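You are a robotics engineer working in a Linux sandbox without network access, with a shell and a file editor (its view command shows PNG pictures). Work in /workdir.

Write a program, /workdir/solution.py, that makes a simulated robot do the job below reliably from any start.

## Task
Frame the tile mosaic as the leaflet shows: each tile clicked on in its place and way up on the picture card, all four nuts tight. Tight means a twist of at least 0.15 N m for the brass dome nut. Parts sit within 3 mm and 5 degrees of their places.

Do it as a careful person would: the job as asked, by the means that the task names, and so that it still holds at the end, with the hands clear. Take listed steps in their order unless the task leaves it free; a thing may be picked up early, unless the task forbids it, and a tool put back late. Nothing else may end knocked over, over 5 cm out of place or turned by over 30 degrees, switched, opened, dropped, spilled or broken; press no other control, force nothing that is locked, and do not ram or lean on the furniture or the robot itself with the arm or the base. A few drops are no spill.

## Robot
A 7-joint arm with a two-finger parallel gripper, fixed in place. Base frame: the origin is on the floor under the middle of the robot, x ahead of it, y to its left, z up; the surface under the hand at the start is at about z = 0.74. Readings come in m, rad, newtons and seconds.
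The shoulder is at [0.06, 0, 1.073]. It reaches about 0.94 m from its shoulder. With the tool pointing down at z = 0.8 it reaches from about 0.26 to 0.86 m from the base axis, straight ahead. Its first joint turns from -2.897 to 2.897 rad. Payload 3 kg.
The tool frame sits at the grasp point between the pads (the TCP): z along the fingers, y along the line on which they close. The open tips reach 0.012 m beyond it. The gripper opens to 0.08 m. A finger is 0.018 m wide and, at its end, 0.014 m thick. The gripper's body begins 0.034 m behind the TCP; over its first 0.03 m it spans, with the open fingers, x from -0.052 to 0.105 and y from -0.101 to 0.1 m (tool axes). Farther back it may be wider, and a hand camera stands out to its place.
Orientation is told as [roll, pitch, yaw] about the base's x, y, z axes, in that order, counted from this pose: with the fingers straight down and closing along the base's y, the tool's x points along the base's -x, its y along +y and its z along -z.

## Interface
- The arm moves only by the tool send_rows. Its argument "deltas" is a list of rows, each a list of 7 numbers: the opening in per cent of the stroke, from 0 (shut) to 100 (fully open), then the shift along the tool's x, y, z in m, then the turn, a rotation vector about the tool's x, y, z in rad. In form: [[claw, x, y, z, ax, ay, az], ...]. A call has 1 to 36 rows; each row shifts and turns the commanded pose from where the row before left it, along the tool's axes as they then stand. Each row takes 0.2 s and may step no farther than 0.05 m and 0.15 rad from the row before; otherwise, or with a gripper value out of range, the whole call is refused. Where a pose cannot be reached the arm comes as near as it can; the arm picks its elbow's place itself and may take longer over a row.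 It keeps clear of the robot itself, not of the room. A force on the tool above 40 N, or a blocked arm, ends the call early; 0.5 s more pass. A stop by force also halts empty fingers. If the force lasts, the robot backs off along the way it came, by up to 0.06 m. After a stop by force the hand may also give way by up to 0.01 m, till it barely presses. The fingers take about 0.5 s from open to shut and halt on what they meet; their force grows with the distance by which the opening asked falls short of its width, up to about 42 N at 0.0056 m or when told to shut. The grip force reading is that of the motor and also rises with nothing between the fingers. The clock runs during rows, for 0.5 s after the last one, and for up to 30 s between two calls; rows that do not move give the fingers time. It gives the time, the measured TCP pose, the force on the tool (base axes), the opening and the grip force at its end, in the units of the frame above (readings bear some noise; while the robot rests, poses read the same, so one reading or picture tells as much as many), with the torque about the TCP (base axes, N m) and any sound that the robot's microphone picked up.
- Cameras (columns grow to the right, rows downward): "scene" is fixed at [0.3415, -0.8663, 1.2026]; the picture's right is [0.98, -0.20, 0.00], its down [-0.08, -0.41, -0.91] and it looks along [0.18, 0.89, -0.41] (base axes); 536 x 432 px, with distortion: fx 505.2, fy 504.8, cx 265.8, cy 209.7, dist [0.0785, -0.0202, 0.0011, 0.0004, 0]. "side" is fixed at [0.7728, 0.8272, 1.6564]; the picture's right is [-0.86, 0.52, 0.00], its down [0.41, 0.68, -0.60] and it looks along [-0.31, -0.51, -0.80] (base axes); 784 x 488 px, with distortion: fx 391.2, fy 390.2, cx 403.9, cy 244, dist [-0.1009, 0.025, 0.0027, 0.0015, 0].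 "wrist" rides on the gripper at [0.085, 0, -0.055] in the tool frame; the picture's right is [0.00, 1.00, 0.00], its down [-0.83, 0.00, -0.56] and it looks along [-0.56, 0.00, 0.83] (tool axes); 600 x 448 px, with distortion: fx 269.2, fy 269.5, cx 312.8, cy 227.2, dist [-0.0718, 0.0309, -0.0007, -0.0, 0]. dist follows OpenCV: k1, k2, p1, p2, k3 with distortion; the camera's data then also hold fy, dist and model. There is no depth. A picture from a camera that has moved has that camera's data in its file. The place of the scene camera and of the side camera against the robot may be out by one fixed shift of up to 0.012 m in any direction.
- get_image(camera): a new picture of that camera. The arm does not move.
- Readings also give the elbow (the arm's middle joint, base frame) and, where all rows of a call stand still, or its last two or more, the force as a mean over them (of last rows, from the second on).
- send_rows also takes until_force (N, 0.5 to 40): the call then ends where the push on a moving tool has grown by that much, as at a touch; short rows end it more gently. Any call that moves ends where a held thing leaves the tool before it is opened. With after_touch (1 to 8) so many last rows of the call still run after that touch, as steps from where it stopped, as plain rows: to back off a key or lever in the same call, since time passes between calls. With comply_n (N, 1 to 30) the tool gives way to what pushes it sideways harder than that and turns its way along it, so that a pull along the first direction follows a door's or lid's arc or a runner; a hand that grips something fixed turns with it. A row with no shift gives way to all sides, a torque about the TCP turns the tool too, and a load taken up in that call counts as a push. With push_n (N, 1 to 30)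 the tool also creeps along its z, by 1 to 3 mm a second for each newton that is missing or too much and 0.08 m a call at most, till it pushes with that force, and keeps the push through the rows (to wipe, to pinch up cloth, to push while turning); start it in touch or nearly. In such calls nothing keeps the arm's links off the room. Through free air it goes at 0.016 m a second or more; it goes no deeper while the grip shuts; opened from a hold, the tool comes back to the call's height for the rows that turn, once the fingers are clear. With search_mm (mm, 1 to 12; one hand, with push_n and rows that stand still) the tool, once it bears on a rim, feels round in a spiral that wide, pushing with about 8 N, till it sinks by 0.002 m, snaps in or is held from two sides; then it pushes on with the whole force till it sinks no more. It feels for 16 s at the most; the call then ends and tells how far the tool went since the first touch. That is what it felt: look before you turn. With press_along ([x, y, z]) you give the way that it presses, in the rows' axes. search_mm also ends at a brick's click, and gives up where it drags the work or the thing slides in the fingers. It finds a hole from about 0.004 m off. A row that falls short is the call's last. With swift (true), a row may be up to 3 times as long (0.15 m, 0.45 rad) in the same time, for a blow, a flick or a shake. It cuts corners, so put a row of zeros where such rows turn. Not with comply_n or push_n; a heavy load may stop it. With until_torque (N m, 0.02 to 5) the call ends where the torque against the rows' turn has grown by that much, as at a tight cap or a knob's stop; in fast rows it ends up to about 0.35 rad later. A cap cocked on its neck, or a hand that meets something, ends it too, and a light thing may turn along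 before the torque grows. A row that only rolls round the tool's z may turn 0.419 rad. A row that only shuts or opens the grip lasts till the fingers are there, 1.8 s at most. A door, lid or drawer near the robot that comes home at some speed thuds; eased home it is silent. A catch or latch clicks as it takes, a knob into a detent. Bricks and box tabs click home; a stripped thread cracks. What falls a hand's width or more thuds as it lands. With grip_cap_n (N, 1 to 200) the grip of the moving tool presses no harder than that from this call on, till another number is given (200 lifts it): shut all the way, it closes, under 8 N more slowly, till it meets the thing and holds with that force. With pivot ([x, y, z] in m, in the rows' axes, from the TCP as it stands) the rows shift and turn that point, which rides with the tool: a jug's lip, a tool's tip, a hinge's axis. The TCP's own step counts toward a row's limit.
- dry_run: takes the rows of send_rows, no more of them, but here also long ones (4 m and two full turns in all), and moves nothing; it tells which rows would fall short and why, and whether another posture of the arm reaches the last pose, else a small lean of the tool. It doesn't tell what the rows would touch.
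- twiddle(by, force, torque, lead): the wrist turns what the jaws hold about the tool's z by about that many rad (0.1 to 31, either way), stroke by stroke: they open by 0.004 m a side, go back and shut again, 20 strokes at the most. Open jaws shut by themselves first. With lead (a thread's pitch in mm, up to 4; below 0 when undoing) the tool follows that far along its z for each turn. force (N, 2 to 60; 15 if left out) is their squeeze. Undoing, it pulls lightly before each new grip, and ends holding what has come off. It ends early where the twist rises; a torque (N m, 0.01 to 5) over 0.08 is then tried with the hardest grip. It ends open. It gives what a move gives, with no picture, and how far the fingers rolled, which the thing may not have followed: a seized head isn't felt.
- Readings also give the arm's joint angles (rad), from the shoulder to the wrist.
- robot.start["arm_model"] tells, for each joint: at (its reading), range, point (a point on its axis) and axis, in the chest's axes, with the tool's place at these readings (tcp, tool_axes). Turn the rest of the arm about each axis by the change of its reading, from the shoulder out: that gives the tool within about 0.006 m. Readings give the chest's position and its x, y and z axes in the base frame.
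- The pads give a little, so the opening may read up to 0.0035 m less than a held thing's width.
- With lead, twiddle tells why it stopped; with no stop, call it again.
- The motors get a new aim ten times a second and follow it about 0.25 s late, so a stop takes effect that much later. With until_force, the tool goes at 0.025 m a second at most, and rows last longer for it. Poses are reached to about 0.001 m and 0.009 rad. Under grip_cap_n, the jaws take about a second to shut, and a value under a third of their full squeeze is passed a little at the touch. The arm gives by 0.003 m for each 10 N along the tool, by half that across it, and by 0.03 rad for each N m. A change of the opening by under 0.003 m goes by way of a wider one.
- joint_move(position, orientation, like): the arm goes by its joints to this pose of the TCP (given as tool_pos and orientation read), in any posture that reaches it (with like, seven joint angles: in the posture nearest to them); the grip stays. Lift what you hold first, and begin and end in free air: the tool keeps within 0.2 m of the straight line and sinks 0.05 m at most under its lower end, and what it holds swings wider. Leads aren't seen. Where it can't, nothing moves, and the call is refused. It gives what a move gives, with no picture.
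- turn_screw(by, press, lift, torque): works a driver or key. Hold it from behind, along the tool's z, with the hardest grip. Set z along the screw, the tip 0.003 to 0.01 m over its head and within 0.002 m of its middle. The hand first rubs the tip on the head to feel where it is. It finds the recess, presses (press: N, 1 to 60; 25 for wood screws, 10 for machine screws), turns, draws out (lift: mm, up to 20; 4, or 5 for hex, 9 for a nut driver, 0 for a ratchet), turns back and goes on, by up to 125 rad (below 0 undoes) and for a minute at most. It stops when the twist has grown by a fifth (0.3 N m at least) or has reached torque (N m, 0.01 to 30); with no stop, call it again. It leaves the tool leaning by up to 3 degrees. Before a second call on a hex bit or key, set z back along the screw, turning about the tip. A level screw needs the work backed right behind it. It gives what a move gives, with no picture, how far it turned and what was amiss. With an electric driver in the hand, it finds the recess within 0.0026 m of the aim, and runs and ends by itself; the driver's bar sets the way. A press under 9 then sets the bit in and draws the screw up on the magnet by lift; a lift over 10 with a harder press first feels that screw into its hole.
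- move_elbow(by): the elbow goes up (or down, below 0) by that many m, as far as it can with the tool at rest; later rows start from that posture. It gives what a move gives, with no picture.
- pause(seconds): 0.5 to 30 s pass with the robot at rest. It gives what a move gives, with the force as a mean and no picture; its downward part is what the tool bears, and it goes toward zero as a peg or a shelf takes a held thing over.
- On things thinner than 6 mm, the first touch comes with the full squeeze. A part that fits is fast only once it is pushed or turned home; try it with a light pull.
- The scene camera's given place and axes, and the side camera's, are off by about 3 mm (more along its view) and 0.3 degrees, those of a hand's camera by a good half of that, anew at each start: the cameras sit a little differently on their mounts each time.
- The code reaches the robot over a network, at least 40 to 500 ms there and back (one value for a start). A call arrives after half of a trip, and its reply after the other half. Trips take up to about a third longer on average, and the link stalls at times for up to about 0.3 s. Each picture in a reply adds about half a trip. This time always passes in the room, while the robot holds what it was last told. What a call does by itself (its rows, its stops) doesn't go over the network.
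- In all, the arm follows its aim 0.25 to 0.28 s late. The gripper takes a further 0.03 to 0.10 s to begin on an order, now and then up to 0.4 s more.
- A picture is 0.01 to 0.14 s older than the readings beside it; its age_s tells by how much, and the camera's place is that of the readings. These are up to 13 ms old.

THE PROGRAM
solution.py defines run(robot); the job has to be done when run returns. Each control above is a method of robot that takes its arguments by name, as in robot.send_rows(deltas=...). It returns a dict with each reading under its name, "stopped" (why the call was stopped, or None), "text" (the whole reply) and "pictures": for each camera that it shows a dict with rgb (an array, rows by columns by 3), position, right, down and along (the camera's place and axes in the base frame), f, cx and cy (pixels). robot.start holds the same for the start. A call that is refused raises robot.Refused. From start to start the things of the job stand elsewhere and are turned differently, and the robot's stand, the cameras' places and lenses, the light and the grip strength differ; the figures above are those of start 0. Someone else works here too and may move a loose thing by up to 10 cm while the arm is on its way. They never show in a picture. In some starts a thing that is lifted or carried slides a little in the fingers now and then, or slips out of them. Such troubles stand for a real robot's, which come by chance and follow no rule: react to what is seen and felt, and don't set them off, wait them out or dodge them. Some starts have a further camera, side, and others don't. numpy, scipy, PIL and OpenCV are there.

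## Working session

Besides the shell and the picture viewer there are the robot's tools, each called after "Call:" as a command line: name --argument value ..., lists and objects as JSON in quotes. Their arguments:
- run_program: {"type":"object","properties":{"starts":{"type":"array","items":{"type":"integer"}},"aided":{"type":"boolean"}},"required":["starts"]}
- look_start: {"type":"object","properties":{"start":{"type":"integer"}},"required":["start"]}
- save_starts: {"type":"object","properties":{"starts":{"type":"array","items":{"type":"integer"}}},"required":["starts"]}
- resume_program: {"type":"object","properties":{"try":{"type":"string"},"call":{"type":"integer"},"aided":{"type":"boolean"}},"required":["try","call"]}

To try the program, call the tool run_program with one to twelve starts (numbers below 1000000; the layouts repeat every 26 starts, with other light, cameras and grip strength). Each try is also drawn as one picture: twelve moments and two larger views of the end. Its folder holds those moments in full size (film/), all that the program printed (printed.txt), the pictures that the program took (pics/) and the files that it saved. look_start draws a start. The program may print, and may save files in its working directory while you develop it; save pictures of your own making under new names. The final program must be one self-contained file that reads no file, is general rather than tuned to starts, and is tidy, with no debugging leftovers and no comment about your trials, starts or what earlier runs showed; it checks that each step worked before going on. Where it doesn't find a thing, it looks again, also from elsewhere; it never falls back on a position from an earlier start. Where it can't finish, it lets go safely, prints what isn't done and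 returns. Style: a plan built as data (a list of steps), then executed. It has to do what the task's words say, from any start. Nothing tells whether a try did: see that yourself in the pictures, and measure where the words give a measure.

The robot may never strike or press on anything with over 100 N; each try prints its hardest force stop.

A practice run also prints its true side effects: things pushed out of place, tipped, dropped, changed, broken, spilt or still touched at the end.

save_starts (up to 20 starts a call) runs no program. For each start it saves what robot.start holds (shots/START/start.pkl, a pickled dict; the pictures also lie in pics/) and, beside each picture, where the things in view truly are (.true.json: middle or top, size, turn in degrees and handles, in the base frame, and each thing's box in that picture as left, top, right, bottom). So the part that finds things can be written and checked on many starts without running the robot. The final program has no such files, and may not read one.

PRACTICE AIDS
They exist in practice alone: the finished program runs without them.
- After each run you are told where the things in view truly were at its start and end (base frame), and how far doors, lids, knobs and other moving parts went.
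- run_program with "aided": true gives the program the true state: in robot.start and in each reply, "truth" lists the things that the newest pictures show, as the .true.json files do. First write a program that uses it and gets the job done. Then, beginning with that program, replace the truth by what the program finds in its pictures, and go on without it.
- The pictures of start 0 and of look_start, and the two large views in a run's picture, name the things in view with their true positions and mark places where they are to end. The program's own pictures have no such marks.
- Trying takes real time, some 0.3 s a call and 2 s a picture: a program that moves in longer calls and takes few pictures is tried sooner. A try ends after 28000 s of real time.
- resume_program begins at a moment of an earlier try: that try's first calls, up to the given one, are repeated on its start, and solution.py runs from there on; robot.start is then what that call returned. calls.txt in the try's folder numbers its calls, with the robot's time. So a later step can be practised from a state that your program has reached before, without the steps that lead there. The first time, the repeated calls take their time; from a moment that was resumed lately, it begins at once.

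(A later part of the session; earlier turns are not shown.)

```bash
cd /workdir && cat src/a_base.py src/h_plan.py
```

```text
"""Frame the tile mosaic: click the tiles on as the picture card shows, lay the rails, tighten the nuts.

All seeing is done with the wrist camera. Things are spotted in top-down resamplings of its pictures and then
measured by fitting their edges. Poses are 4 x 4 matrices; a part's origin is the middle of its underside.
"""
import contextlib
import itertools
from dataclasses import dataclass

import cv2
import numpy as np
from scipy.optimize import linear_sum_assignment
from scipy.spatial.transform import Rotation


# ---------------------------------------------------------------- geometry

def pose(position=(0, 0, 0), turn=(0, 0, 0)):
    """Pose from a position and a rotation vector or matrix."""
    result = np.eye(4)
    result[:3, :3] = turn if np.ndim(turn) == 2 else Rotation.from_rotvec(turn).as_matrix()
    result[:3, 3] = position
    return result


def flat_pose(x, y, z, yaw=0.0):
    return pose((x, y, z), (0, 0, yaw))


def nudge(change):
    return pose(change[:3], change[3:6])


def raised(frame, height):
    return pose((0, 0, height)) @ frame


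def inverse(frame):
    return pose(-frame[:3, :3].T @ frame[:3, 3], frame[:3, :3].T)


def apply(frame, points):
    return np.asarray(points) @ frame[:3, :3].T + frame[:3, 3]


def turn_of(frame):
    return Rotation.from_matrix(frame[:3, :3]).as_rotvec()


def yaw_of(frame):
    return np.arctan2(frame[1, 0], frame[0, 0])


def tilt_of(frame):
    return np.arccos(np.clip(frame[2, 2], -1, 1))


def wrap(angle, period=2 * np.pi):
    return (angle + period / 2) % period - period / 2


def apart(a, b):
    """Horizontal distance between two poses."""
    return np.hypot(*(a[:2, 3] - b[:2, 3]))


def unit(vectors):
    return vectors / (np.linalg.norm(vectors, axis=-1, keepdims=True) + 1e-12)


def lattice(*axes):
    """All combinations of the values given for each coordinate, one to a row."""
    return np.stack(np.meshgrid(*axes, indexing="ij"), -1).reshape(-1, len(axes))


def span(half, step):
    """Values a step apart from -half to half, with zero among them."""
    count = int(round(half / step))
    return np.arange(-count, count + 1) * step


# ---------------------------------------------------------------- the robot

SHOULDER = np.array([0.06, 0.0, 1.073])
ARM_FOLDED, ARM_LENGTH = 0.213, 0.7194      # shoulder to wrist
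WRIST_BACK, WRIST_ASIDE = 0.207, 0.088
ROLL_RANGE = (-2.07, 3.64)          # of the hand about its axis, from where the camera faces the arm
TOOL_DOWN = np.diag([-1.0, 1.0, -1.0])
STROKE = 0.08
TIP, FINGER_WIDTH, FINGER_THICKNESS = 0.012, 0.018, 0.0145
GENTLE_GRIP, FULL_GRIP = 24, 200            # N
LEAST_OPENING = 0.0033                      # the jaws make a smaller change by way of a much wider one
CAMERA_TILT = 0.597
CAMERA = pose((0.085, 0, -0.055), (0, -CAMERA_TILT, 0)) @ pose(turn=(0, 0, np.pi / 2))
HAND = np.vstack([lattice([-0.035, 0.035], [-0.102, -0.05, 0, 0.05, 0.102], [-0.034, -0.11]),
                  lattice([-0.052, 0.07, 0.105], [-0.03, 0, 0.03], [-0.034, -0.08]),
                  lattice([-0.06, 0.06], [-0.06, 0.06], [-0.19, -0.27])])


# ---------------------------------------------------------------- the kit

TABLE_GUESS = 0.74
BOARD_SIZE = (0.39, 0.192, 0.012)
CLEATS = ([((x, y, 0.005), (length, 0.012, 0.01)) for x, length in ((-0.069, 0.06), (0, 0.024), (0.069, 0.06))
           for y in (-0.102, 0.102)] + [((x, 0, 0.005), (0.012, 0.06, 0.01)) for x in (-0.201, 0.201)])
PITCH, PLINTH_SIDE, STUD_SIDE, SEAT_HEIGHT, STUD_TOP = 0.066, 0.034, 0.024, 0.018, 0.024
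STUDS = [(PITCH * (column - 2), PITCH * (0.5 - row)) for row in range(2) for column in range(5)]
BOLT_X, BOLT_Y, BOLT_TOP = 0.184, 0.085, 0.041
BOLTS = [(-BOLT_X, -BOLT_Y), (BOLT_X, BOLT_Y), (BOLT_X, -BOLT_Y), (-BOLT_X, BOLT_Y)]
TILE_SIDE, TILE_HEIGHT = 0.05, 0.012
RAIL_WIDTH, RAIL_HEIGHT, HOLE_RADIUS = 0.022, 0.02, 0.004
NUT_PROFILE = [(0.0105, 0), (0.0109, 0.0004)] + [(0.0109 * np.cos(a), 0.01 + 0.005 * np.sin(a))
                                                 for a in np.linspace(0, np.pi / 2, 7)]
THREAD_PITCH, THREAD_LENGTH = 0.001, 0.006


def prism_edges(profile, width, step, bevel):
    """Samples on the bevelled edges of an anticlockwise (x, z) profile drawn out along y.

    Each holds a point, its tangent and the normals of the two faces that meet there.
    """
    corners = [np.array([x, 0, z]) for x, z in profile]
    across = np.array([0, 1.0, 0])
    samples = []

    def add(start, end, normal, other):
        length = np.linalg.norm(end - start)
        for share in np.linspace(0.002 / length, 1 - 0.002 / length, max(2, int(length / step))):
            samples.append([start + share * (end - start) - bevel * (normal + other), unit(end - start), normal, other])

    for before, here, after in zip(np.roll(corners, 1, 0), corners, np.roll(corners, -1, 0)):
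        normal, previous = np.cross(across, unit(after - here)), np.cross(across, unit(here - before))
        for side in (-across, across):
            add(here + side * width / 2, after + side * width / 2, normal, side)
        if previous @ (after - here) < 0:
            add(here - across * width / 2, here + across * width / 2, normal, previous)
    return np.array(samples)


def block_edges(size, step):
    x, z = size[0] / 2, size[2]
    return prism_edges([(-x, 0), (x, 0), (x, z), (-x, z)], size[1], step, 0.0003)


def hole_edges(x, z, up):
    angles = np.linspace(0, 2 * np.pi, 16, endpoint=False)
    return np.array([[(x + HOLE_RADIUS * np.cos(a), HOLE_RADIUS * np.sin(a), z), (-np.sin(a), np.cos(a), 0),
                      (0, 0, up), (0, 0, -up)] for a in angles])


def moved_edges(frame, edges):
    moved = edges @ frame[:3, :3].T
    moved[:, 0] += frame[:3, 3]
    return moved


@dataclass(eq=False)
class Kind:
    """A kind of part: its outer size, its solid as (centre, size) blocks, and its edges (None if it is round)."""
    name: str
    size: tuple
    blocks: list
    edges: np.ndarray
    grip_depths: tuple      # how far below its top the finger tips may take it, the best first
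    count: int


def rail_kind(name, length, laps_low):
    end, step, half = length / 2, length / 2 - RAIL_WIDTH, RAIL_HEIGHT / 2
    profile = [(-end, 0), (end, 0), (end, half), (step, half), (step, RAIL_HEIGHT), (-step, RAIL_HEIGHT),
               (-step, half), (-end, half)]
    holes = [hole_edges(x, z, up) for x in (RAIL_WIDTH / 2 - end, end - RAIL_WIDTH / 2)
             for z, up in ((half, 1), (0, -1))]
    edges = np.vstack([prism_edges(profile, RAIL_WIDTH, 0.005, 0.0001)] + holes)
    if not laps_low:
        edges = moved_edges(pose((0, 0, RAIL_HEIGHT), (np.pi, 0, 0)), edges)
    blocks = [((0, 0, half), (2 * step, RAIL_WIDTH, RAIL_HEIGHT)),
              ((0, 0, half / 2 if laps_low else 1.5 * half), (length, RAIL_WIDTH, half))]
    return Kind(name, (length, RAIL_WIDTH, RAIL_HEIGHT), blocks, edges, (0.011, 0.007), 2)


TILE_SIZE = (TILE_SIDE, TILE_SIDE, TILE_HEIGHT)
TILE = Kind("tile", TILE_SIZE, [((0, 0, TILE_HEIGHT / 2), TILE_SIZE)], block_edges(TILE_SIZE, 0.003), (0.008, 0.0045), 10)
LONG_RAIL = rail_kind("long rail", BOARD_SIZE[0], laps_low=True)
SHORT_RAIL = rail_kind("short rail", BOARD_SIZE[1], laps_low=False)
RAILS = (LONG_RAIL, SHORT_RAIL)
NUT = Kind("nut", (0.022, 0.022, 0.015), [((0, 0, 0.007), (0.02, 0.02, 0.014))], None, (0.012, 0.009), 4)
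NUT_SKIN = np.array([(r * np.cos(a), r * np.sin(a), z) for r, z in NUT_PROFILE
                     for a in np.linspace(0, 2 * np.pi, 72, endpoint=False)])
KINDS = (LONG_RAIL, SHORT_RAIL, TILE, NUT)
BOARD_EDGES = block_edges(BOARD_SIZE, 0.008)
STUD_EDGES = block_edges((STUD_SIDE, STUD_SIDE, STUD_TOP - SEAT_HEIGHT), 0.004)


@dataclass(eq=False)
class Part:
    """A part, its pose, how well a picture bore that out and, for a tile, its cell on the card."""
    kind: Kind
    pose: np.ndarray
    quality: float = 1.0
    cell: int = None

    def moved(self, frame):
        return Part(self.kind, frame @ self.pose, self.quality, self.cell)

    def footprint(self, margin=0.0):
        """Points spread over its underside, made wider by the margin."""
        halves = np.array(self.kind.size[:2]) / 2 + margin
        return apply(self.pose, lattice(*(np.linspace(-half, half, int(half / 0.005) + 2) for half in halves), [0]))

    def core(self):
        """Points well inside it, at half its height."""
        halves = np.array(self.kind.blocks[0][1][:2]) / 2 - 0.006
        return apply(self.pose, lattice(*(span(half, 0.005) for half in halves), [self.kind.size[2] / 2]))

    def solid(self):
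        return [(self.pose @ pose(centre), np.array(size) / 2) for centre, size in self.kind.blocks]

    def corners(self):
        if self.kind is NUT:
            return apply(self.pose, NUT_SKIN[::6])
        x, y, z = self.kind.size
        return apply(self.pose, lattice([-x / 2, x / 2], [-y / 2, y / 2], [0, z]))

    def turned(self, turn):
        """The part turned about its middle by a rotation vector in its own axes."""
        middle = pose((0, 0, self.kind.size[2] / 2))
        return Part(self.kind, self.pose @ middle @ pose(turn=turn) @ inverse(middle), self.quality, self.cell)

    def middle(self):
        return apply(self.pose, (0, 0, self.kind.size[2] / 2))


@dataclass(eq=False)
class Place:
    """Where a part belongs, in the board's frame, and how far above that it first meets its stud or bolts."""
    name: str
    kind: Kind
    seat: np.ndarray
    lead: float
    cell: int = None

    def takes(self, part):
        return part.kind is self.kind and part.cell == self.cell

    def seats(self):
        """The poses in which a part may be put there; a nut is put on the end of its thread."""
        return [self.seat @ flat_pose(0, 0, THREAD_LENGTH if self.kind is NUT else 0, turn)
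                for turn in ([0] if self.kind is TILE else sides(self.kind))]


def sides(kind):
    """The turns, from a part's own axes, at which it shows the jaws the same width."""
    count = {TILE: 4, NUT: 18}.get(kind, 2)
    return np.arange(count) * 2 * np.pi / count


def distance_to(solid, points):
    """Distance of each point from the nearest of the (pose, half size) blocks."""
    nearest = np.full(np.shape(points)[:-1], 1.0)
    for frame, half in solid:
        outside = np.maximum(np.abs(apply(inverse(frame), points)) - half, 0)
        nearest = np.minimum(nearest, np.linalg.norm(outside, axis=-1))
    return nearest


def hidden_by(solid, eye, points):
    """Which of the points lie behind one of the blocks, as seen from the eye."""
    hidden = np.zeros(len(points), bool)
    for frame, half in solid:
        local = inverse(frame)
        start = apply(local, eye)
        way = apply(local, points) - start + 1e-12
        low, high = (0.0004 - half - start) / way, (half - 0.0004 - start) / way
        enter, leave = np.minimum(low, high).max(1), np.maximum(low, high).min(1)
        hidden |= (enter < leave) & (enter < 1) & (leave > 0)
    return hidden


# ---------------------------------------------------------------- the plan

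ATTEMPTS = 7


@dataclass(eq=False)
class Step:
    """One step of the plan: what it does, the method of Job that does it, and the place that it is about, if any."""
    what: str
    action: callable
    place: Place = None


def build_plan():
    """The steps in the leaflet's order."""
    rail_z, nut_z = BOARD_SIZE[2], BOARD_SIZE[2] + RAIL_HEIGHT
    # Every other tile of the bottom row goes first, so that the fingers have room beside as many as may be.
    tiles = [Place(f"tile {cell % 5 + 1} of the {'bottom' if cell > 4 else 'top'} row", TILE,
                   flat_pose(*STUDS[cell], SEAT_HEIGHT), STUD_TOP - SEAT_HEIGHT, cell)
             for cell in (0, 1, 2, 3, 4, 5, 7, 9, 6, 8)]
    # The rails go toward the outer side of their play on the bolts, so that their laps clear each other's shoulders.
    rail_x, rail_y = BOLT_X + 0.0005, BOLT_Y + 0.0005
    rails = [Place(f"the {name} rail", LONG_RAIL, flat_pose(0, y, rail_z), BOLT_TOP - rail_z)
             for name, y in (("top", rail_y), ("bottom", -rail_y))]
    rails += [Place(f"the {name} rail", SHORT_RAIL, flat_pose(x, 0, rail_z, np.pi / 2), BOLT_TOP - rail_z - RAIL_HEIGHT / 2)
              for name, x in (("left", -rail_x), ("right", rail_x))]
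    nuts = [Place(f"the {'top' if y > 0 else 'bottom'} {'right' if x > 0 else 'left'} nut", NUT,
                  flat_pose(x, y, nut_z), BOLT_TOP - nut_z - THREAD_LENGTH) for x, y in BOLTS]
    return [Step("find the board", Job.find_board),
            Step("calibrate the camera", Job.calibrate),
            Step("read the picture card", Job.read_picture_card),
            Step("find the parts", Job.survey),
            *[Step(f"click on {place.name}", Job.put_on, place) for place in tiles],
            Step("look the tiles over", Job.inspect),
            *[Step(f"lay {place.name}", Job.put_on, place) for place in rails],
            *[Step(f"{verb} {place.name}", action, place) for place in nuts
              for verb, action in (("put on", Job.put_on), ("tighten", Job.tighten))],
            Step("look the mosaic over", Job.inspect)]


def attempt(job, step):
    """Try one step from a clean state; tells whether it got done."""
    try:
        job.recover()
        step.action(job, *([step.place] if step.place else []))
    except Trouble as trouble:
        print(f"! {step.what}: {trouble}")
        return False
    job.done.add(step)
    return True


def execute(job, plan):
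    """Always take the first step whose result does not hold, until none is left or one has failed too often."""
    failures = dict.fromkeys(plan, 0)
    while (left := [step for step in plan if step not in job.done]) and failures[left[0]] < ATTEMPTS:
        failures[left[0]] += not attempt(job, left[0])
    for clear_up in (job.recover, job.recover, job.set_down):
        with contextlib.suppress(Trouble):
            clear_up()
    print("! Not done: " + "; ".join(step.what for step in left) if left else "! The mosaic is framed.")


def run(robot):
    execute(Job(robot), build_plan())
```

```bash
cd /workdir && cat src/e_bench.py src/f_grasp.py
```

```text
# ---------------------------------------------------------------- the work place

class Bench:
    """What is known of the table: the board, the parts on and beside it, the bare places and the stands behind."""
    XS, YS = span(0.72, CELL), span(0.4, CELL)
    STAND_SLOPE, STAND_HEIGHT = 0.44, 0.29

    def __init__(self, board):
        self.frame = flat_pose(*board[:3, 3], yaw_of(board))    # stays as it is; its y points away from the robot
        self.board = board
        self.fitted = {}                                        # place -> part, in the board's frame
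        self.loose = []
        self.misses = []                                        # poses of the tool at which a part could not be taken
        self.matcher = None
        self.bare = np.zeros((len(self.YS), len(self.XS)), bool)
        self.table = self.bare.copy()
        self.stand_foot = np.full(len(self.XS), 0.125)

    def board_solid(self):
        """The board with all that is on it, in its own frame."""
        blocks = [((0, 0, BOARD_SIZE[2] / 2), BOARD_SIZE)]
        blocks += [((x, y, top / 2), (side, side, top)) for x, y in STUDS
                   for side, top in ((STUD_SIDE, STUD_TOP), (PLINTH_SIDE, SEAT_HEIGHT))]
        blocks += [((x, y, BOLT_TOP / 2), (0.006, 0.006, BOLT_TOP)) for x, y in BOLTS]
        return ([(pose(centre), np.array(size) / 2) for centre, size in blocks]
                + [block for part in self.fitted.values() for block in part.solid()])

    def solid(self, *left_out):
        """All that a finger might meet, but for the table, the stands and the loose parts that are left out."""
        return ([(self.frame @ pose(centre), np.array(size) / 2) for centre, size in CLEATS]
                + [(self.board @ frame, half) for frame, half in self.board_solid()]
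                + [block for part in self.loose if part not in left_out for block in part.solid()])

    def parts(self):
        return [part.moved(self.board) for part in self.fitted.values()] + self.loose

    def board_edges(self):
        tiles = {place.cell: part for place, part in self.fitted.items() if place.kind is TILE}
        return np.vstack([BOARD_EDGES] + [moved_edges(tiles[cell].pose, TILE.edges) if cell in tiles
                                          else moved_edges(pose((x, y, SEAT_HEIGHT)), STUD_EDGES)
                                          for cell, (x, y) in enumerate(STUDS)])

    def measure_board(self, views, spread=(0.002, 0.002, 0, 0, 0, 0.01), reaches=(0.003, 0.0015, 0.001), held=None):
        """Fit the board anew, for it has play in its jig; returns the share of its edges that the views confirm."""
        solid = self.board_solid() + (held.moved(inverse(self.board)).solid() if held else [])
        change, support = fit_edges(views, self.board_edges(), lambda x, view: inverse(view.camera) @ self.board @ nudge(x),
                                    spread, reaches, solid)
        if support > 0.4:
            self.board = self.board @ nudge(change)
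        return support

    def stand_clearance(self, points):
        """How far the points stay in front of the leaflet and the card, which lean away from the board."""
        x, y, z = apply(inverse(self.frame), points).T
        gap = np.interp(x, self.XS, self.stand_foot) + self.STAND_SLOPE * z - y
        return np.maximum(gap, z - self.STAND_HEIGHT).min()

    def resample(self, view, height):
        """The view laid on a level raster: colours, tints against the table's, and what is in sight."""
        rgb, seen = view.colours(plane(self.frame, self.XS, self.YS, height), CELL)
        x, y = np.meshgrid(np.abs(self.XS), self.YS)
        table = seen & (x < 0.55) & (y > -0.24) & (y < 0.125) & ((x > 0.215) | (y < -0.115))
        tints = tint(rgb)
        return rgb, tints - np.median(tints[table] if table.any() else tints[seen], axis=0), seen

    def spot_of(self, part):
        return apply(inverse(self.frame), part.middle())[:2]

    def cells(self, points):
        """Rows and columns of points in the raster."""
        x, y, _ = apply(inverse(self.frame), points).T
        return tuple(np.clip(np.round((values - axis[0]) / CELL).astype(int), 0, len(axis) - 1)
                     for values, axis in ((y, self.YS), (x, self.XS)))

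    def relief(self):
        """Raster of the heights of the board and of the parts that are known."""
        heights = np.zeros(self.table.shape, np.float32)
        blocks = [apply(frame, lattice(*zip(-half, half))) for frame, half in self.solid()]
        for corners in sorted(blocks, key=lambda corners: corners[:, 2].max()):
            rim = cv2.convexHull(np.int32(self.cells(corners)[::-1]).T.copy())
            cv2.fillConvexPoly(heights, rim, corners[:, 2].max() - self.frame[2, 3])
        return heights

    def map_table(self, views):
        """Note where the table shows bare, and where the stands rise from it."""
        for view in views:
            _, tints, seen = self.resample(view, 0)
            self.bare |= seen & (np.abs(box_mean(tints, 3) - (0, 0.05, -0.1)) < (0.07, 0.1, 0.5)).all(-1)
        _, labels, sizes, _ = cv2.connectedComponentsWithStats(cv2.morphologyEx(np.uint8(self.bare), cv2.MORPH_OPEN, disc(2)))
        table = (labels > 0) & (sizes[labels, cv2.CC_STAT_AREA] * CELL ** 2 > 0.015)
        stands = cv2.morphologyEx(np.uint8(~table & (self.YS > 0.12)[:, None]), cv2.MORPH_OPEN, np.ones((39, 21), np.uint8))
        on_table = table[(self.YS > -0.2) & (self.YS < 0.12)].mean(0) > 0.1
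        foot = np.where(stands.any(0) & (on_table | (np.abs(self.XS) < 0.4)), self.YS[stands.argmax(0)], self.YS[-1])
        self.stand_foot = cv2.erode(foot[None], np.ones((1, 15), np.uint8))[0]
        self.table |= table

    def spot_parts(self, view):
        """Rough poses of the parts that the view shows, as if they lay on the table."""
        rgb, tints, seen = self.resample(view, TILE_HEIGHT)
        seen = seen & (self.YS[:, None] < self.stand_foot)
        eye = apply(inverse(self.frame), view.camera[:3, 3])

        def lying(kind, height, row, column, yaw, *more):
            spot = np.array([self.XS[0] + CELL * column, self.YS[0] + CELL * row, TILE_HEIGHT])
            x, y, _ = eye + (spot - eye) * (eye[2] - height) / (eye[2] - TILE_HEIGHT)
            return Part(kind, self.frame @ flat_pose(x, y, 0, yaw), *more)

        return ([lying(TILE, TILE_HEIGHT, *tile) for tile in self.matcher.spot(rgb, cv2.erode(np.uint8(seen), disc(11)) > 0)]
                + [lying(kind, 0.012, *rail) for kind, *rail in spot_rails(brownness(tints), seen)]
                + [lying(NUT, 0.008, *nut) for nut in spot_nuts(brassiness(tints), cv2.erode(np.uint8(seen), disc(6)))])

    def lacking(self, kind):
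        """How many parts of this kind are neither on the board nor known to lie about."""
        return kind.count - sum(part.kind is kind for part in [*self.fitted.values(), *self.loose])

    def take_stock(self, views):
        """Add to the loose parts those that the views show, where their edges bear them out and nothing else is."""
        spotted = [(part, view) for view in views for part in self.spot_parts(view)]
        for part, view in sorted(spotted, key=lambda pair: (KINDS.index(pair[0].kind), -pair[0].quality)):
            known = [other.cell for other in [*self.fitted.values(), *self.loose] if other.kind is TILE]
            core = part.moved(pose((0, 0, 0.006))).footprint(-0.008)
            if not self.lacking(part.kind) or part.cell in known or distance_to(self.solid(), core).min() < 0.001:
                continue
            found = measure([view], part, reaches=(0.006, 0.004, 0.002, 0.001))
            if found.quality > max(0.3, {TILE: 2.2 - 2 * part.quality, NUT: 0.5}.get(part.kind, 1.1 - part.quality)):
                self.loose.append(found)
                under = np.zeros(self.table.shape, np.uint8)
                under[self.cells(found.footprint())] = 1
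                self.table |= cv2.dilate(under, disc(9)) > 0

    def lying_flat(self, part):
        """The part set level on the table if that is how it lies, else None."""
        if tilt_of(part.pose) > (0.35 if part.kind is NUT else 0.1) or part.pose[2, 3] > self.frame[2, 3] + 0.004:
            return None
        return Part(part.kind, flat_pose(*part.middle()[:2], self.frame[2, 3], yaw_of(part.pose)), part.quality, part.cell)

    def seat_under(self, part, place):
        """The part's pose on the board if it sits in the place, be it a nut that is not screwed down; else None."""
        on_board = inverse(self.board) @ part.pose
        if part.kind is NUT:
            height = on_board[2, 3] - place.seat[2, 3]
            on_bolt = apart(on_board, place.seat) < 0.003 and tilt_of(on_board) < 0.25 and height < THREAD_LENGTH + 0.002
            return raised(place.seat, np.clip(height, 0, THREAD_LENGTH)) if on_bolt else None
        misses = [(seat, inverse(seat) @ on_board) for seat in place.seats()]
        return next((seat for seat, miss in misses
                     if np.linalg.norm(miss[:3, 3]) < 0.003 and np.linalg.norm(turn_of(miss)) < 0.08), None)

    def bears(self, part):
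        """Whether there is table or jig under the part."""
        under = part.footprint(0.01)
        jig = (np.abs(apply(inverse(self.frame), under)[:, :2]) < np.array(BOARD_SIZE[:2]) / 2 + 0.03).all(1)
        return (self.table[self.cells(under)] | jig).mean() > 0.9

    def has_room(self, part, margin):
        """Whether the part could lie there, on the table and clear of everything else by the margin."""
        around = part.moved(pose((0, 0, 0.006))).footprint(margin)
        return (self.table[self.cells(around)].mean() > 0.97 and self.stand_clearance(around) > 0.02
                and distance_to(self.solid(), around).min() > 0.005)


# ---------------------------------------------------------------- choosing grips

HOVER = 0.075       # height above a grip from which the part is looked at
CARRY = 0.062       # height of a carried part's underside above the table
RELEASE = 0.01      # by how much the jaws open to let go


@dataclass
class Grasp:
    """A way to set the fingers on a part, with the seat on the board that it suits or the stroke that drags the part."""
    part: Part
    tool: np.ndarray
    opening: float
    cost: float
    seat: np.ndarray = None
    stroke: np.ndarray = None


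def finger_points(opening):
    """Points on each finger, with its side of the gripper's body, in the tool's frame."""
    inner = opening / 2
    finger = np.vstack([lattice(span(FINGER_WIDTH / 2, 0.0045), inner + np.linspace(0, FINGER_THICKNESS, 3), [TIP, 0.002]),
                        lattice(span(0.011, 0.011), [inner + 0.026], [-0.024]),
                        lattice([-0.035, 0.035], np.linspace(0, 0.102, 7), [-0.034]),
                        lattice([-0.052, 0.06, 0.08, 0.105], [0, 0.015, 0.03], [-0.034])])
    return np.array([finger, finger * (1, -1, 1)])


def finger_room(solid, tool, opening):
    """How far each finger, with its side of the gripper's body, stays from the solid."""
    near = [(frame, half) for frame, half in solid if apart(frame, tool) < 0.13 + half.max()]
    return distance_to(near, apply(tool, finger_points(opening))).min(1)


def shortfall(room, wanted):
    return 100 * np.maximum(wanted - room, 0).sum()


def by_tips(tips, yaw, lean, bank=0.0):
    return flat_pose(*tips, yaw) @ pose(turn=(bank, 0, 0)) @ hand_pose((0, 0, 0), 0, lean) @ pose((0, 0, -TIP))


def stances(part):
    """Frames at the part's middle, z about up and y along a line on which the jaws can hold it, with its size in each."""
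    kind = part.kind
    for turn, over in itertools.product(sides(kind), np.arange(4) * np.pi / 2):
        relabel = pose(turn=(over, 0, 0) if kind in RAILS else (0, over, 0))
        frame = part.pose @ flat_pose(0, 0, kind.size[2] / 2, turn) @ relabel
        if frame[2, 2] > 0.65 and abs(frame[2, 1]) < (0.2 if kind is NUT else 0.75):
            yield frame, np.abs(kind.size @ relabel[:3, :3])


def grips_on(part, table, leans, twists):
    """Poses of the tool on the part, each with the width across the jaws and how awkward it is.

    A twist is a skew and a bank against the part's sides, which the jaws take out as they shut.
    """
    kind = part.kind
    offsets = {TILE: span(0.014, 0.007), NUT: [0], SHORT_RAIL: span(0.04, 0.02), LONG_RAIL: span(0.08, 0.02)}[kind]
    for (frame, size), offset, depth, lean, (skew, cant) in itertools.product(stances(part), offsets, kind.grip_depths, leans, twists):
        slope = np.arcsin(frame[2, 1])
        bank = np.clip(slope, -0.35, 0.35) + cant
        width = (size[1] / np.cos(skew) + (FINGER_WIDTH + 2 * abs(offset)) * np.tan(abs(skew))
                 + size[2] * abs(np.sin(bank - slope)))
        tips = apply(frame @ flat_pose(0, 0, 0, skew), (offset, 0, size[2] / 2 - depth))
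        tool = by_tips(tips, np.arctan2(-frame[0, 1], frame[1, 1]) + skew, lean, bank)
        tool = raised(tool, max(0, table + 0.002 - apply(tool, finger_points(width + 0.018))[..., 2].min()))
        pads = apply(inverse(frame) @ tool, [(0, -size[1] / 2, TIP), (0, size[1] / 2, TIP)])
        if pads[:, 2].max() < size[2] / 2 - 0.0035 and abs(offset) < size[0] / 2:
            yield tool, width, (2 * abs(lean) + 3 * abs(skew) + 3 * abs(cant) + abs(bank) + 2 * abs(offset) / kind.size[0]
                                + 100 * (kind.grip_depths[0] - depth) * (0.6 if kind in RAILS else 2))


def usable(bench, tool):
    """Whether the hand can come down to this pose from above, clear of the stands."""
    return in_reach(tool) and in_reach(raised(tool, HOVER)) and bench.stand_clearance(apply(tool, HAND)) > 0.003


def takings(bench, solid, part, leans=(0,), twists=((0, 0),)):
    """The ways to take the part for which there is reach and room beside the solid."""
    for tool, width, cost in grips_on(part, bench.frame[2, 3], leans, twists):
        if usable(bench, tool) and not any(apart(tool, miss) < 0.03 and abs(tool[:3, 1] @ miss[:3, 1]) > 0.95
                                           for miss in bench.misses):
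            cost += shortfall(bench.stand_clearance(apply(tool, HAND)), 0.015) + shortfall(reach_left(tool), 0.014)
            for slack, price in ((0.018, 0), (0.008, 0.25)):
                room = finger_room(solid, tool, width + slack).min() if width + slack <= STROKE else 0
                if room > 0.001:
                    yield Grasp(part, tool, width + slack, cost + price + shortfall(room, 0.006))
                if room > 0.006:
                    break


def gripped(part, tool):
    """The part, in the tool's frame, once the jaws have squared it and drawn it to their middle."""
    lying = inverse(tool) @ part.pose
    across = lying[1, :3]
    across = unit(across * ((1, 1, 0) if part.kind is NUT else np.abs(across) == np.abs(across).max()))
    held = Part(part.kind, pose(turn=np.cross(lying[:3, :3] @ across, (0, 1, 0))) @ lying, cell=part.cell)
    return held.moved(pose((0, -held.middle()[1], 0)))


def release_height(solid, tool, opening, play):
    """By how much, within the play, the tool has to rise for the jaws to have room to open; None if that is not enough."""
    lifts = np.linspace(0, play, int(play / 0.001) + 2)
    wanted = min(0.0015, finger_room(solid, raised(tool, play), opening).min())
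    return next(lift for lift in lifts if finger_room(solid, raised(tool, lift), opening).min() >= wanted) if wanted else None


def grasp_to_fit(bench, part, place, hand):
    """The best upright grip that serves to put the part in its place, or None."""
    solid = [(bench.board @ frame, half) for frame, half in bench.board_solid()]
    options = []
    for grasp, seat in itertools.product(takings(bench, bench.solid(part), part), place.seats()):
        tool = bench.board @ seat @ inverse(part.pose) @ grasp.tool
        if in_reach(tool) and in_reach(raised(tool, CARRY)):
            room = 1.0 if part.kind is NUT else finger_room(solid, tool, part.kind.size[1] + LEAST_OPENING / 2)
            hemmed_in = np.min(room) < 0.006 and release_height(solid, tool, part.kind.size[1] + RELEASE, place.lead) is None
            cost = (grasp.cost + hemmed_in + shortfall(room, 0.006) + shortfall(bench.stand_clearance(apply(tool, HAND)), 0.012)
                    + 0.03 * abs(roll_of(grasp.tool) - roll_of(hand))
                    + part.kind.size[0] * abs(roll_of(tool) - roll_of(grasp.tool)))
            options.append(Grasp(part, grasp.tool, grasp.opening, cost, seat))
    return min(options, key=lambda grasp: grasp.cost, default=None)


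RELEASES = np.array([hand_pose((0, 0, 0), 0, lean, bank) for lean, bank in lattice(np.arange(-7, 25) / 20, span(1.0, 0.05))])


def best_release(held):
    """How to lean and bank the hand so that a rail comes to lie level, any other part right way up or on the way to that.

    Returns the tool's pose over the origin of a table that the part or the hand just touches, and how poor that is.
    """
    up = RELEASES[:, 2, :3]
    hand = np.vstack([HAND, *finger_points(held.kind.size[1] + 0.02)])
    heights = np.maximum(-(up @ held.corners().T).min(1), 0.002 - (up @ hand.T).min(1))
    tilts = np.arccos(np.clip(up @ held.pose[:3, 2], -1, 1))
    costs = 0.2 * tilts + 8 * (heights + up @ held.middle())
    if held.kind in RAILS:
        costs += 3 * (np.abs(up @ held.pose[:3, 0]) + np.abs(up[:, 1]))
    else:
        costs += np.maximum(tilts - 0.45, 0) + up[:, 1] ** 2
    best = costs.argmin()
    return raised(RELEASES[best], heights[best]), costs[best]


def grasp_to_fetch(bench, part):
    """The least awkward grip on a part that has to be moved or turned over before it can be fitted, or None."""
    twists = {TILE: lattice(span(0.4, 0.2), [0]), NUT: [(0, 0)]}.get(part.kind, lattice([0], span(0.3, 0.15)))
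    options = takings(bench, bench.solid(part), part, (-0.35, -0.15, 0, 0.15, 0.3, 0.45, 0.58, 0.7), twists)
    return min(options, key=lambda grasp: grasp.cost + 10 * best_release(gripped(part, grasp.tool))[1], default=None)


def presses_on(part):
    """Poses of the tool, each with an opening, that set both finger tips on top of the part."""
    for (frame, size), lean, share in itertools.product(stances(part), (0, 0.25, -0.25, 0.5), (0, 0.15, -0.15)):
        if (size[0] >= size[1] or part.kind is NUT) and (share == 0 or part.kind in RAILS):
            top, lowest_edge = apply(frame, (share * size[0], 0, size[2] / 2)), (np.sign(lean) * FINGER_WIDTH / 2, 0, 0)
            for skew in span(1.2, 0.4) if part.kind is NUT else [0]:
                yield by_tips(top, yaw_of(frame) + np.pi / 2 + skew, lean) @ pose(lowest_edge), np.clip(size[0] - 0.04, 0, 0.06)


def can_slide(bench, solid, part, stroke):
    """Whether the part can slide along the stroke, on the table and clear of the solid and the stands."""
    rim = Part(part.kind, flat_pose(*part.middle(), yaw_of(part.pose)) if part.kind in RAILS
               else part.pose @ pose((0, 0, part.kind.size[2] / 2))).footprint(-0.004)
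    swept = np.vstack([rim + share * stroke for share in np.linspace(0, 1, int(np.linalg.norm(stroke) / 0.006))[1:]])
    moved = part.moved(pose(stroke))
    return distance_to(solid, swept).min() > 0.002 and bench.stand_clearance(moved.corners()) > 0.01 and bench.bears(moved)


def can_follow(bench, solid, tool, opening, stroke):
    """Whether the hand has reach and room all along the stroke."""
    tools = [pose(share * stroke) @ tool for share in np.linspace(0, 1, int(np.linalg.norm(stroke) / 0.018) + 2)]
    return all(usable(bench, tool) and finger_room(solid, tool, opening).min() > 0.002 for tool in tools)


def way_to_roll(bench, rail):
    """How the finger tips can roll a rail on the table a quarter turn toward the right way up, or None.

    They press on its upper edge and draw that forward, for they hold on it better than it does on the table.
    """
    solid = bench.solid(rail)
    for (frame, size), offset in itertools.product(stances(rail), (0, 0.02, -0.02, 0.04, -0.04)):
        ahead = unit(frame[:3, 1] * (1, 1, 0))
        on_table = frame[2, 2] > 0.985 and frame[2, 3] < bench.frame[2, 3] + size[2] / 2 + 0.004
        edge = flat_pose(*apply(frame, (offset, size[1] / 2, size[2] / 2)), yaw_of(frame))
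        tool = edge @ hand_pose((0, 0, 0), 0, 0, -0.3) @ pose((0, 0.006, -TIP))
        if (on_table and tilt_of(rail.pose) > 1 and ahead @ rail.pose[:3, 2] < 0.5 and can_slide(bench, solid, rail, 0.025 * ahead)
                and all(can_follow(bench, solid, raised(tool, -drop), 0, 0.021 * ahead) for drop in (0, 0.015))):
            return Grasp(rail, tool, 0.0, 0.0, stroke=0.021 * ahead)
    return None


def way_to_drag(bench, part):
    """How the finger tips can drag a part that cannot be gripped, or one that hems it in, until it can; or None."""
    movers = [other for other in bench.loose if other is part or distance_to(other.solid(), part.corners()).min() < 0.03
              or distance_to(part.solid(), other.corners()).min() < 0.03]

    def grip_cost(mover, stroke):
        moved = mover.moved(pose(stroke))
        grips = (takings(bench, bench.solid(part), moved) if mover is part
                 else takings(bench, bench.solid(part, mover) + moved.solid(), part))
        return min((grasp.cost for grasp in grips), default=2.0)

    for length in (0.025, 0.05, 0.09):
        options = []
        for mover, angle in itertools.product(movers, np.arange(16) * np.pi / 8):
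            solid = bench.solid(mover)
            stroke = apply(flat_pose(0, 0, 0, yaw_of(bench.frame) + angle), (length, 0, 0))
            if can_slide(bench, solid, mover, stroke) and (cost := grip_cost(mover, stroke)) < 1.0:
                press = next((press for press in presses_on(mover) if can_follow(bench, solid, *press, stroke)), None)
                if press:
                    options.append(Grasp(mover, *press, cost + grip_cost(mover, 0.7 * stroke), stroke=stroke))
        if options:
            return min(options, key=lambda grasp: grasp.cost)
    return None


def spot_to_lay(bench, held, hand):
    """The tool's pose that sets the held part down on a free place nearby, within easy reach; or None."""
    release, solid = best_release(held)[0], bench.solid()
    now, lying = held.moved(hand), held.moved(release)
    to_spot = inverse(flat_pose(*lying.middle()[:2], 0, yaw_of(lying.pose) if held.kind in RAILS else 0)) @ release
    spots = apply(bench.frame, lattice(span(0.58, 0.02), span(0.26, 0.02), [0]))
    ranges = np.linalg.norm(spots[:, :2] - SHOULDER[:2], axis=1)
    spots = spots[(ranges > 0.33) & (ranges < 0.72) & bench.table[bench.cells(spots)]]
    spots = spots[np.argsort(np.linalg.norm(spots - now.middle(), axis=1))]
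    awry = tilt_of(lying.pose) > 0.2
    for margin, spot in itertools.product((0.045, 0.022) if awry else (0.022,), spots):
        if held.kind in RAILS:
            yaws = [yaw_of(now.pose), *(yaw_of(bench.frame) + np.arange(4) * np.pi / 2)]
            yaws.sort(key=lambda yaw: abs(wrap(yaw - yaw_of(now.pose))))
        else:
            yaws = bearing(spot) + np.array([roll_of(hand), 0, 1.2, -1.2])
        for yaw in yaws:
            laid = flat_pose(*spot, yaw)
            tool = laid @ to_spot
            if (usable(bench, tool) and bench.has_room(Part(held.kind, laid), margin)
                    and finger_room(solid, tool, held.kind.size[1] + 0.03).min() > margin - 0.017
                    and not (awry and held.kind in RAILS and not way_to_roll(bench, held.moved(tool)))):
                return tool
    return None


def best_way(bench, start, goal, held):
    """Poses to pass through that keep the hand and its load clear of the stands, and a nut off the gaps of the mosaic."""
    load = np.vstack([HAND, held.footprint()]) if held else HAND
    nut = held is not None and held.kind is NUT
    ways = [[goal]]
    if nut:
        (first, _, _), (last, y, z) = apply(inverse(bench.frame), [start[:3, 3], goal[:3, 3]])
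        corners = apply(bench.frame, [(np.sign(x) * (BOLT_X + 0.06), y, z) for x, y in ((first, -0.14), (last, -0.14), (last, y))])
        vias = [hand_pose(corner, bearing(corner) + roll_of(goal)) for corner in corners]
        ways += [vias[1:2] + [goal], vias[:2] + [goal], vias[2:] + [goal], vias[1:] + [goal], vias + [goal]]
    for back, up in ((0.06, 0), (0.12, 0), (0.12, 0.1), (0.2, 0.2)):
        shift = pose(bench.frame[:3, :3] @ (0, -back, up))
        ways += [[shift @ start, goal], [shift @ goal, goal], [shift @ start, shift @ goal, goal]]

    def merit(way):
        if not all(in_reach(via) for via in way[:-1]):
            return -1.0
        poses = [step for a, b in zip([start, *way], way) for step in route(a, b, 0.02)]
        over_mosaic = (np.abs(apply(inverse(bench.frame), [step[:3, 3] for step in poses])[:, :2]) < (0.175, 0.076)).all(1)
        return (min(0.015, bench.stand_clearance(np.vstack([apply(step, load) for step in poses])))
                - 0.004 * (nut and over_mosaic.any()))

    return max(ways, key=merit)


def widest_stroke(bench, point):
    """The rolls of the upright hand at this point between which it can turn within reach and clear of the stands."""
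    rolls = np.arange(ROLL_RANGE[0] + 0.3, ROLL_RANGE[1] - 0.3, 0.05)
    tools = [hand_pose(point, bearing(point) + roll) for roll in rolls]
    clearance = np.array([bench.stand_clearance(apply(tool, HAND)) if in_reach(tool) else -1 for tool in tools])
    free = clearance >= min(0.008, np.sort(clearance)[-16])
    runs = np.split(np.flatnonzero(free), np.flatnonzero(np.diff(np.flatnonzero(free)) > 1) + 1)
    return rolls[max(runs, key=len)[[0, -1]]]


def easiest_press(bench, point, hand):
    """The upright pose at this point, within reach and clear of the stands, that the hand has to roll least for."""
    tools = [hand_pose(point, yaw) for yaw in yaw_of(bench.frame) + np.arange(8) * np.pi / 4]
    return min(tools, key=lambda tool: 0.1 * abs(roll_of(tool) - roll_of(hand)) + shortfall(reach_left(tool), 0.02)
               + shortfall(bench.stand_clearance(apply(tool, HAND)), 0.025))
```

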